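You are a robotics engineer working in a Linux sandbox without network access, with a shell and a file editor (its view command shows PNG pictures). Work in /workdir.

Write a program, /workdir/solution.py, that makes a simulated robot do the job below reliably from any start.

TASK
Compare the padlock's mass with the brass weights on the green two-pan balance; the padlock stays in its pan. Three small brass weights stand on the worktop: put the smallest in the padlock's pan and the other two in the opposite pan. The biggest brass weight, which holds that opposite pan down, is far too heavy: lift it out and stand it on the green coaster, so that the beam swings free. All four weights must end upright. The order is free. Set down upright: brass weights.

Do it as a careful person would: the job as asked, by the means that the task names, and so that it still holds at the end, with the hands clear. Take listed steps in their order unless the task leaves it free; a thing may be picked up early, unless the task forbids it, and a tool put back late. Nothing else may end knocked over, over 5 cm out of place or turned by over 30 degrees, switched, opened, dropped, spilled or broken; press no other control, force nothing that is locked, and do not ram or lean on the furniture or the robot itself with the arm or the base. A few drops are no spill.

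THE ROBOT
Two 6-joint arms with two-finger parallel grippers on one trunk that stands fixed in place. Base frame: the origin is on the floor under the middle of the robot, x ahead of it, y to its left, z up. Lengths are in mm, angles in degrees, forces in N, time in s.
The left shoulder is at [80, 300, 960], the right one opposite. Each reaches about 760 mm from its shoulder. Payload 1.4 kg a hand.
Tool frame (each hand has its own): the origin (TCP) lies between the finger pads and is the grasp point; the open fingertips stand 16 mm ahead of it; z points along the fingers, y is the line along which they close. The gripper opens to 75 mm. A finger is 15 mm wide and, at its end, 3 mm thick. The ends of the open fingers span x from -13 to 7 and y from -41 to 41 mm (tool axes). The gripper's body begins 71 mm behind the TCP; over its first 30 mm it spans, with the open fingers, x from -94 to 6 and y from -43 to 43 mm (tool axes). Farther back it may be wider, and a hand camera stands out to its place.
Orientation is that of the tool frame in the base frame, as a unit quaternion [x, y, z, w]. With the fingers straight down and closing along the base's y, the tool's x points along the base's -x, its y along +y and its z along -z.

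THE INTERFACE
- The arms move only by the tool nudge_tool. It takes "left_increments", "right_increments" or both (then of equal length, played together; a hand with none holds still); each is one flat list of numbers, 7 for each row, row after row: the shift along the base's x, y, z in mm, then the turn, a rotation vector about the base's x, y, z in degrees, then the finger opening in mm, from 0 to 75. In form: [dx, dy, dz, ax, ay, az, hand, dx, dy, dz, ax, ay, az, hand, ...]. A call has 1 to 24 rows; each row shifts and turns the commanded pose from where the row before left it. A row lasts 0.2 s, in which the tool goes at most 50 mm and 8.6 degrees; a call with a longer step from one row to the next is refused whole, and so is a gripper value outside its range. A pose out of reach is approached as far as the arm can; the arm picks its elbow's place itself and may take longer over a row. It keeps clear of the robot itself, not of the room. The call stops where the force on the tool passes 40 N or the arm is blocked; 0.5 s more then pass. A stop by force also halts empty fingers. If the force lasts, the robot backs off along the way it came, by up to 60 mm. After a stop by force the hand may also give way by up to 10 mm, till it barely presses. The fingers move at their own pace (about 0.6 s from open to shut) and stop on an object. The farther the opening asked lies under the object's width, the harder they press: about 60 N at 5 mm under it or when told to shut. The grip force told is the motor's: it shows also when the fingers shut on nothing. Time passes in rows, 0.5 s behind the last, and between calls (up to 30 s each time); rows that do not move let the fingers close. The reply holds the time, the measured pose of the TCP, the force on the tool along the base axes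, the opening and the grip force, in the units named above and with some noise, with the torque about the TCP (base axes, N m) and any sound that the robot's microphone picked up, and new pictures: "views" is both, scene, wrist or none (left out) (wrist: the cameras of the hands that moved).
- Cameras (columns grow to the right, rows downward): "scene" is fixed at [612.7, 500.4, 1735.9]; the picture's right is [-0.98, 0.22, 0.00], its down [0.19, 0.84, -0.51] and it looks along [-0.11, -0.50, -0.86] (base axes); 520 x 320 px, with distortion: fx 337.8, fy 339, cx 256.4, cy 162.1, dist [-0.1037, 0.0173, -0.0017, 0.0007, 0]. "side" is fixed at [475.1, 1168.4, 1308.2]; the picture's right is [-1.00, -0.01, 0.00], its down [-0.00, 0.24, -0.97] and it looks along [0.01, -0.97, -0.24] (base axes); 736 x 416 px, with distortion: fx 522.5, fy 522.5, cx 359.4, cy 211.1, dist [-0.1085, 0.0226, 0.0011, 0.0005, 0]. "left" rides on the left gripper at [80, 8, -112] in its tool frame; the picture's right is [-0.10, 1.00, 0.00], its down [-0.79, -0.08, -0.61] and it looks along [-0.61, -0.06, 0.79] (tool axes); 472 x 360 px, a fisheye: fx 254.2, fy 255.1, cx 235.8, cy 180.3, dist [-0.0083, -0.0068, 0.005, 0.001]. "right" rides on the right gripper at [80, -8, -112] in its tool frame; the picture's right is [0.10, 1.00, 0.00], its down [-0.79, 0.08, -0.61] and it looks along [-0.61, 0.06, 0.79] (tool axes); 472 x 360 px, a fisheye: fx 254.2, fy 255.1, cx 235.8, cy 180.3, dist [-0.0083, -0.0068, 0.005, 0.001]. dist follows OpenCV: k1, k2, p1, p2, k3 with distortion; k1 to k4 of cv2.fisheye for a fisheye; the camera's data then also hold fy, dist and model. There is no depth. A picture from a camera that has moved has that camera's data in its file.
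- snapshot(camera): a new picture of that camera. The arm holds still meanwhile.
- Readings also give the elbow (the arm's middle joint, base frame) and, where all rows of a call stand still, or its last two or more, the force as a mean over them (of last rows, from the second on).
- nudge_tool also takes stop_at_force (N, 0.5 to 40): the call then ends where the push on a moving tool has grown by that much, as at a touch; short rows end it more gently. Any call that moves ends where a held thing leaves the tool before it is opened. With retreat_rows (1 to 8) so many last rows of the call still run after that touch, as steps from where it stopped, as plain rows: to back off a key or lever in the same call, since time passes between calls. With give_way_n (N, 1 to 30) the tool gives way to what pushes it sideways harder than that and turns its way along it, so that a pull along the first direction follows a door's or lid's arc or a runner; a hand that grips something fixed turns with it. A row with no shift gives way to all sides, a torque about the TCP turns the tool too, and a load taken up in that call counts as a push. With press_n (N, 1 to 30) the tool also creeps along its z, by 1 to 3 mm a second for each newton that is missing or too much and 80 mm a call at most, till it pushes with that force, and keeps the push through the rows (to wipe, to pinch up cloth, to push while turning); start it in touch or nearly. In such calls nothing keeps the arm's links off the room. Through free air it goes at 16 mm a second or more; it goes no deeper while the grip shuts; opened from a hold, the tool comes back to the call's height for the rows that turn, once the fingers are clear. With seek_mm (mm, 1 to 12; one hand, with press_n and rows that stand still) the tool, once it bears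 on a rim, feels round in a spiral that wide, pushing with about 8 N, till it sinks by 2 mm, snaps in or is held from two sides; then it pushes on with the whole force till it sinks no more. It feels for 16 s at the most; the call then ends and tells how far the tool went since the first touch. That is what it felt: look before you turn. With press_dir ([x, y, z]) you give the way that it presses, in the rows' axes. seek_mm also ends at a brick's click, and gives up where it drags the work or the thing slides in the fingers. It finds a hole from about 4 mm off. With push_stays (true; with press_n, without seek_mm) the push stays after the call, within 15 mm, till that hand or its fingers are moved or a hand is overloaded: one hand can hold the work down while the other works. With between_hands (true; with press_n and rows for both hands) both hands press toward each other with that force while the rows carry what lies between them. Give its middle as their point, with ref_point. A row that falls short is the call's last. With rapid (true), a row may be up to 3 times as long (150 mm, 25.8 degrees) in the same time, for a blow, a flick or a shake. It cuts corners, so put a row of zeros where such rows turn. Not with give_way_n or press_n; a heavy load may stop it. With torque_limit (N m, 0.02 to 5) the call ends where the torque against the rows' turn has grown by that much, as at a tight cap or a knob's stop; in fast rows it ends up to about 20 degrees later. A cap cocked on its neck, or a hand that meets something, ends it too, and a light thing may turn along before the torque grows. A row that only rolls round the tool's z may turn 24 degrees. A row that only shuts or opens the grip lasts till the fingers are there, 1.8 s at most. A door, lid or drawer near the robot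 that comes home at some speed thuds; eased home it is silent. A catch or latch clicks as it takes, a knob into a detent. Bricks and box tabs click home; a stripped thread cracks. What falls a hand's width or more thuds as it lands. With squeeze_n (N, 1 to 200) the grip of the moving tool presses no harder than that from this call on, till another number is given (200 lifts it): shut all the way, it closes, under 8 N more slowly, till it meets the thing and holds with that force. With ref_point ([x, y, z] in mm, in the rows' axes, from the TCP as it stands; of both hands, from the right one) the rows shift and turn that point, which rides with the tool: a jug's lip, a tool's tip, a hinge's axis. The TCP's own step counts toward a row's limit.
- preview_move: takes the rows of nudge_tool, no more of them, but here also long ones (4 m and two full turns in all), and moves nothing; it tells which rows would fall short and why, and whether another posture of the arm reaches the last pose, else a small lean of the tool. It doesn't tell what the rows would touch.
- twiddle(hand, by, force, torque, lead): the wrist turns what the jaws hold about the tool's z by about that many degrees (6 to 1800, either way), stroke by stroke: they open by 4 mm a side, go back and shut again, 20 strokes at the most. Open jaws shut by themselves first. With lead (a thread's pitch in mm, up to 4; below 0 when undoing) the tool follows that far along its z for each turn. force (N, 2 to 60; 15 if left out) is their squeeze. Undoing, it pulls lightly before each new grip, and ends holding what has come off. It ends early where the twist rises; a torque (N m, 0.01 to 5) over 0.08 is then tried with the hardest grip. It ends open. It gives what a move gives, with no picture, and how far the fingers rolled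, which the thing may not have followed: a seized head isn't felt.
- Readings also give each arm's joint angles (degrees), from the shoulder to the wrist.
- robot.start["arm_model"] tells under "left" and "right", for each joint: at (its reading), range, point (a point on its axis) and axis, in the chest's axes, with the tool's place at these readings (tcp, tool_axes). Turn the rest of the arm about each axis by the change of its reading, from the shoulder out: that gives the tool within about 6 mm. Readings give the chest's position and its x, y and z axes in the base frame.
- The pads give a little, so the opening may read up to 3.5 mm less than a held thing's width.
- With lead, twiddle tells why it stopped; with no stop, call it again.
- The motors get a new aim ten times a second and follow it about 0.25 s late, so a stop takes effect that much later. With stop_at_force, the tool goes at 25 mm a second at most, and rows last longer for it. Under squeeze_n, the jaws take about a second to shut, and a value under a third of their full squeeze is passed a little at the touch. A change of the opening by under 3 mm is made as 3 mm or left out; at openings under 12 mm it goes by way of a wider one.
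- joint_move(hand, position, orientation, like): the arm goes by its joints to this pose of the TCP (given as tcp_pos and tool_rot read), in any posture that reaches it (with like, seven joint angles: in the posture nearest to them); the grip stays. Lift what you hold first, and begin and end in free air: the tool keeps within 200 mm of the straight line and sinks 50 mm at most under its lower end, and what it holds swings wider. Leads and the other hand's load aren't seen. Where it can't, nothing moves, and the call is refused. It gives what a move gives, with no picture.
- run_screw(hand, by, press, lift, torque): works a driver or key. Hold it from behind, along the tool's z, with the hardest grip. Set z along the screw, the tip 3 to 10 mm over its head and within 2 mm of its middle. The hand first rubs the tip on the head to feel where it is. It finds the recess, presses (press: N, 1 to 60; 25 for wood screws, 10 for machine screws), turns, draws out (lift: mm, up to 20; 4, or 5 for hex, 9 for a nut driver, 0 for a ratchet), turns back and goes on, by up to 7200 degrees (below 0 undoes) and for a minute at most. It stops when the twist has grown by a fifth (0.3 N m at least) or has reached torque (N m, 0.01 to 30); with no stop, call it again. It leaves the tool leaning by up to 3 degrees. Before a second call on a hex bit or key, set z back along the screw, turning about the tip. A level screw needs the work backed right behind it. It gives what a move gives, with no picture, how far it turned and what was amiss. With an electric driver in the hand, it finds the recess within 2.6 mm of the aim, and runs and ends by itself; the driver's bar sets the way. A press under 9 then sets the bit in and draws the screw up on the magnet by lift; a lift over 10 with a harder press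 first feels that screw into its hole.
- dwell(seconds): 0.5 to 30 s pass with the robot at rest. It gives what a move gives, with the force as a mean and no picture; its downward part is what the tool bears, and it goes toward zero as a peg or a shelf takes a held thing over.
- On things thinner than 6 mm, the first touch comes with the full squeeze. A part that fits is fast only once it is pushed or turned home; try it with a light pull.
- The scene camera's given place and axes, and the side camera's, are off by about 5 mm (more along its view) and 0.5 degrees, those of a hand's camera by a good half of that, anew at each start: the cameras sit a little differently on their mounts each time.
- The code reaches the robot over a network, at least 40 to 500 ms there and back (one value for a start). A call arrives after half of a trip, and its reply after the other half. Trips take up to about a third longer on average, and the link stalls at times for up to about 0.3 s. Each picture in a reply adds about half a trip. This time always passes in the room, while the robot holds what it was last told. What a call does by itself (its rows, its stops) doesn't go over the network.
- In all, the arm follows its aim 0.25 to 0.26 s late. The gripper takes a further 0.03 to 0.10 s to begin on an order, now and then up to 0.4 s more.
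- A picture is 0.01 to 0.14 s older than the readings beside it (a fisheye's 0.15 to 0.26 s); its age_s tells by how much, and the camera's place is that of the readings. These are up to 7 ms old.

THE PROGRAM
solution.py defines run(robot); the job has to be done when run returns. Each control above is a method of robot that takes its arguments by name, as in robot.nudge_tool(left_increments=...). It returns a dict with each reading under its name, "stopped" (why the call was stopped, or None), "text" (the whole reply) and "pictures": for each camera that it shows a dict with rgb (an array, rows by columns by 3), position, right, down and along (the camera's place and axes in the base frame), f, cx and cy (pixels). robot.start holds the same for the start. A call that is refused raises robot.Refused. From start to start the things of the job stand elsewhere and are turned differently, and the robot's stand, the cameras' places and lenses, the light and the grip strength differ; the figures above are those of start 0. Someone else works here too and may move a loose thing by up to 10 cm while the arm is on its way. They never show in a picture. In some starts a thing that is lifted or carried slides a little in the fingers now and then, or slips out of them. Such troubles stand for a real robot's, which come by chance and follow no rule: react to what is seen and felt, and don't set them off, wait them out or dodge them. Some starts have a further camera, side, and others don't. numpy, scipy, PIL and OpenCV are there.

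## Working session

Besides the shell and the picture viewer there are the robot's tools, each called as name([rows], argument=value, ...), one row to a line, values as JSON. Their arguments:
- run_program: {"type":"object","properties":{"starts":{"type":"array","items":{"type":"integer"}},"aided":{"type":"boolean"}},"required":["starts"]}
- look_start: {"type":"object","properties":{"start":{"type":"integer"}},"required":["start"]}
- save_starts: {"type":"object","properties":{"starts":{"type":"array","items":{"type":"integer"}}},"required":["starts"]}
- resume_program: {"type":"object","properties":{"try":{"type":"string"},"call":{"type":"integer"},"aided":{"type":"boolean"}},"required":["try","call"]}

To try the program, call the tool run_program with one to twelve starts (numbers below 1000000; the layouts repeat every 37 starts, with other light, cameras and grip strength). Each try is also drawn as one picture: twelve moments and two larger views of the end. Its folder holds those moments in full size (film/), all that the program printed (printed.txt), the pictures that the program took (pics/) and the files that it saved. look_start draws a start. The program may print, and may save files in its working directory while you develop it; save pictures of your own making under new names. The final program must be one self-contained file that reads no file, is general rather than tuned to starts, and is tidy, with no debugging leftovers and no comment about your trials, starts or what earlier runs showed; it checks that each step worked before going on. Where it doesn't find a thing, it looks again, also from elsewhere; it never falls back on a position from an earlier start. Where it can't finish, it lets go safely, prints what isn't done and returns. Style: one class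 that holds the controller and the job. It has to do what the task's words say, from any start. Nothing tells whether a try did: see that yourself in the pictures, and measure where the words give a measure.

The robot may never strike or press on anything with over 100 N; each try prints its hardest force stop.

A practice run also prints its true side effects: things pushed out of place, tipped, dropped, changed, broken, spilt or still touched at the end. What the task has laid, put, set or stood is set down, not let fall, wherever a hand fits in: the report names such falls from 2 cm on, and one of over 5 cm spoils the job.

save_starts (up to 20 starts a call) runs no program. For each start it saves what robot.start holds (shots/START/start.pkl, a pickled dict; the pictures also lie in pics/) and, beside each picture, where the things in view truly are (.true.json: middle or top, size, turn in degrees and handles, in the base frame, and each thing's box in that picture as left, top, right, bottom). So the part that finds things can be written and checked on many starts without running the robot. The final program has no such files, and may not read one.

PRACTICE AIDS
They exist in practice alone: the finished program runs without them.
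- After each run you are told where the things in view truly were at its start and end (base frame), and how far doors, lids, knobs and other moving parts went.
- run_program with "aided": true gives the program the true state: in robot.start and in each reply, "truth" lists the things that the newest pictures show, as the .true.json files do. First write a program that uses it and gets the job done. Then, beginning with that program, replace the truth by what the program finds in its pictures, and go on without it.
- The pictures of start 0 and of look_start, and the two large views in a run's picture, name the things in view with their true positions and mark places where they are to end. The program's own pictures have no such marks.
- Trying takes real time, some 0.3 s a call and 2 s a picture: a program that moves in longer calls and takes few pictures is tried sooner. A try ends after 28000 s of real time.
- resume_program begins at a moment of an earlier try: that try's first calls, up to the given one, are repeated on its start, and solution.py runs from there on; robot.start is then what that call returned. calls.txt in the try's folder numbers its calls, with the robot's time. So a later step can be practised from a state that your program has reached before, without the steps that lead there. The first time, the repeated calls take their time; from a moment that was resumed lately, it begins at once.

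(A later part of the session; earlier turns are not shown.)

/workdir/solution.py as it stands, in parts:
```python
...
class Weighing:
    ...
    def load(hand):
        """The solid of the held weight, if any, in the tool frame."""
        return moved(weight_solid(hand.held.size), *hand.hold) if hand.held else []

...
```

View /workdir/runs/048_start448/film.png

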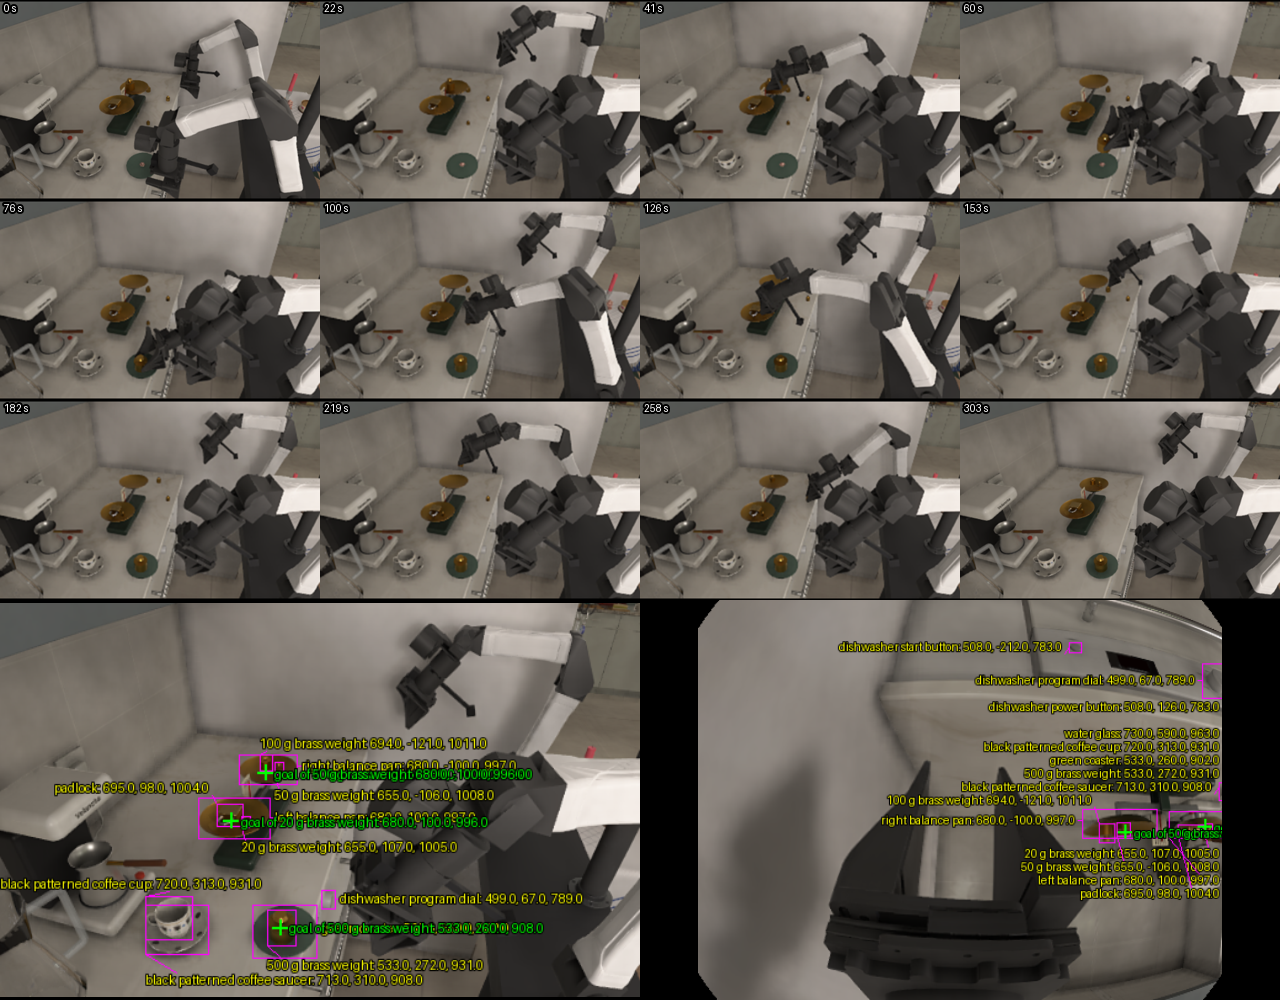

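View /workdir/runs/048_start437/film.png

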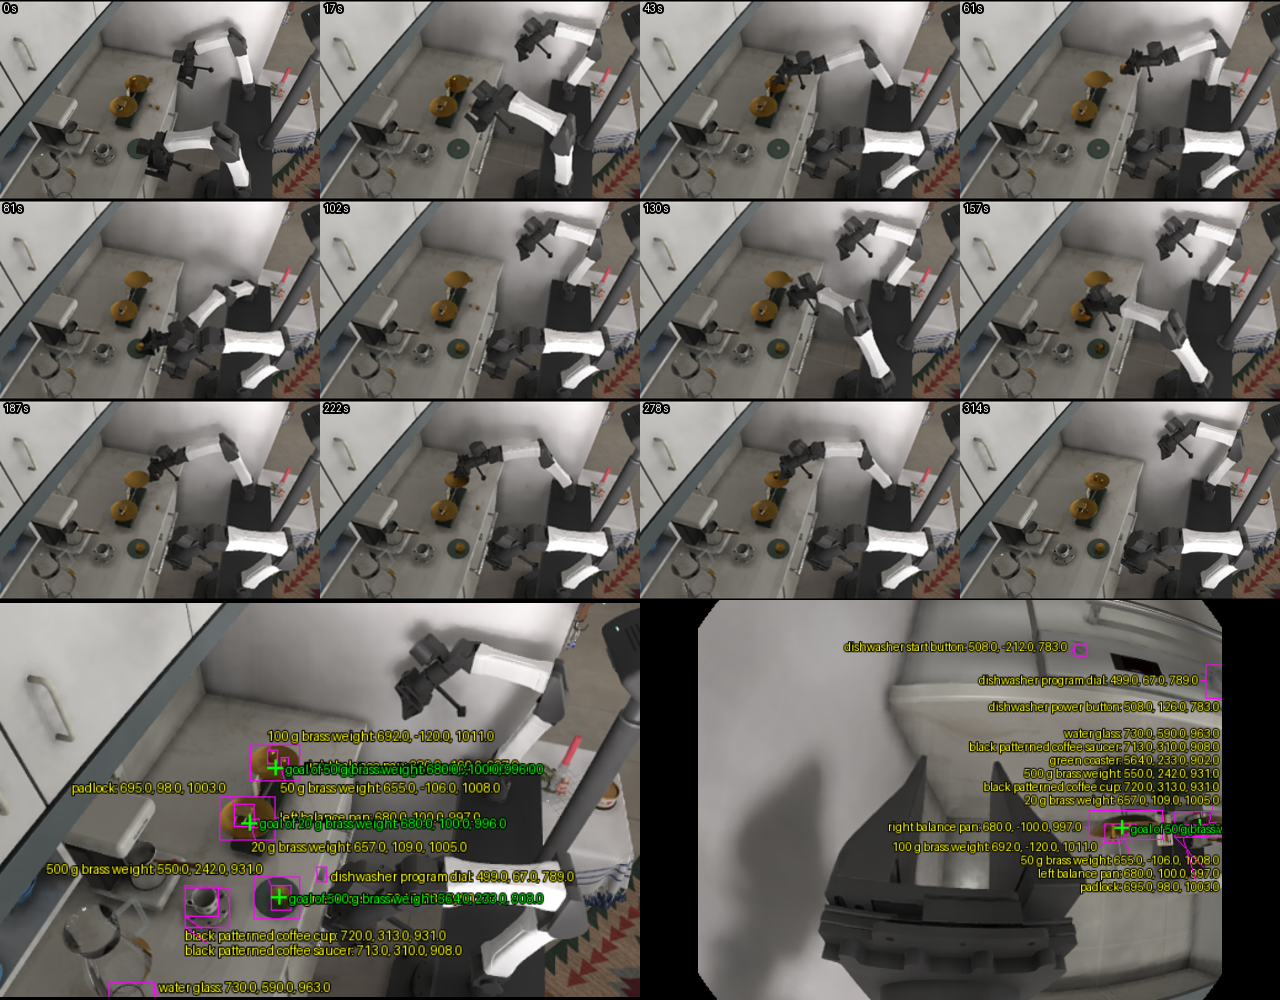

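```bash
cd /workdir; for s in 437 438 439 440 441 442 443 444 445 446 447 448; do echo "== $s: $(cat runs/048_start$s/printed.txt | tr '\n' '|')"; done; md5sum solution.py; python - <<'E'
import json,glob
for f in glob.glob('/workdir/shots/*/pics/*scene*.true.json')[:1]+glob.glob('/workdir/shots/*/*.true.json')[:1]:
    d=json.load(open(f))
    it=d if isinstance(d,list) else d.get('things',d)
    for t in it:
        s=json.dumps(t)
        if 'coaster' in s or '500 g' in s: print(s[:300])
E
grep -n "#" solution.py | head -80
```

```text
== 437: 
== 438: 
== 439: 
== 440: 
== 441: 
== 442: Trouble: the 500 g weight is not where it was.|
== 443: 
== 444: 
== 445: Trouble: the 50 g weight is not where it was.|
== 446: Trouble: the 20 g weight is not where it was.|
== 447: 
== 448: Trouble: the 100 g weight slipped out.|
791c2b376efaa635bd0b6877e04739d0  solution.py
{"name": "500 g brass weight", "centre": [700.0, -99.0, 1006.0], "size": [45.0, 45.0, 52.0], "yaw": 0.0, "tilt": 0, "foot_top_z": [980.0, 1032.0], "box": [180, 133, 196, 153]}
{"name": "green coaster", "centre": [548.0, 198.0, 902.0], "size": [110.0, 110.0, 5.0], "yaw": -89.0, "tilt": 0, "foot_top_z": [900.0, 905.0], "box": [223, 216, 261, 247]}
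17:DIAMETERS = {500: 45., 20: 15.4, 100: 26.3, 50: 20.9}  # by grams, in the order of the work
19:PAN_ARM, PAN_LEVEL, PAN_TRAVEL = 99., 996., 16.  # reach of the beam, mid height, half swing
23:PLAY = np.radians([.15, .55, .35, .28, .22, .25])  # by how much a joint trails its aim
25:STIFFNESS = np.array([80, 80, 80, 10, 10, 10]) * 1e3  # of the joints, in N mm a radian
26:RAMP = (80., 38., 14., 0.)  # heights of the stops on the way down to a grip
27:LOOKOUTS = [[(480, 160, 1110, 50, -15), (465, 180, 1070, 30, -10)],  # x, y, z, tilt, azimuth (left hand)
30:RESTS = [(0, 0), (180, 0), *product((90, 126), range(0, 360, 10))]  # a weight's lean and its knob's bearing
31:ASIDES = (0, -12, 12, -25, 25, -40, 40, -48, 48, -57, 57, -70, 70)  # azimuths from the line to the shoulder
32:TILT_RANGE = (16, 84)  # of the fingers, at the front of the worktop
33:LOAD_LANE, FREE_LANE = (550, 550), (0, 517)  # ranges of x in which a hand passes in front of the balance
34:GRIP_GAP, RELEASE_GAP = 22., 14.  # by how much the fingers open beyond a weight
35:FINGER = [(15.7, 2, -6.5), (-4, 6.1, -20.3), (-35, 18.5, -42), (-71, 25, -80)]  # z, thickness, x of its back
37:DETOUR = 7.  # the cost of handing a weight over by way of the worktop, in mm of room
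125:    # ------------------------------------------------------------------ pictures
343:    # ------------------------------------------------------------------ finding things
407:                if np.cos(self.balance[2]) < 0:  # the pans were taken for each other
416:        for radius, *slack in stages:  # how far to search, and the pose error to allow in mm and radians
445:        if view.registered and not self.anchored:  # the first hand to see it is taken to be where it is read
633:    # ------------------------------------------------------------------ the arms
700:        if stopped:  # the command isn't known again until the hand has travelled freely
754:        if self.reading["stopped"]:  # the command lost its lead: the arm sinks, or a support takes the load
769:        if np.linalg.norm(swing) > 1.7:  # too wide a turn for one call
804:    # ------------------------------------------------------------------ planning
878:        best_aside = 60 * (weight.endwise and weight.on == "hand")  # so that it lies ready for the next grip
911:        if support == "worktop":  # where both hands reach; to be righted, where this one reaches best
1048:    # ------------------------------------------------------------------ the job
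1185:            if tolerances and not self.trim(hand, target, 1.2):  # the fingertips are down on the support
1204:        base[1] = -.58 * weight.size * weight_axes[1, 2] * weight.endwise  # the fingers centre it
1267:        if weight.lean:  # it is left to settle, and is then examined
```

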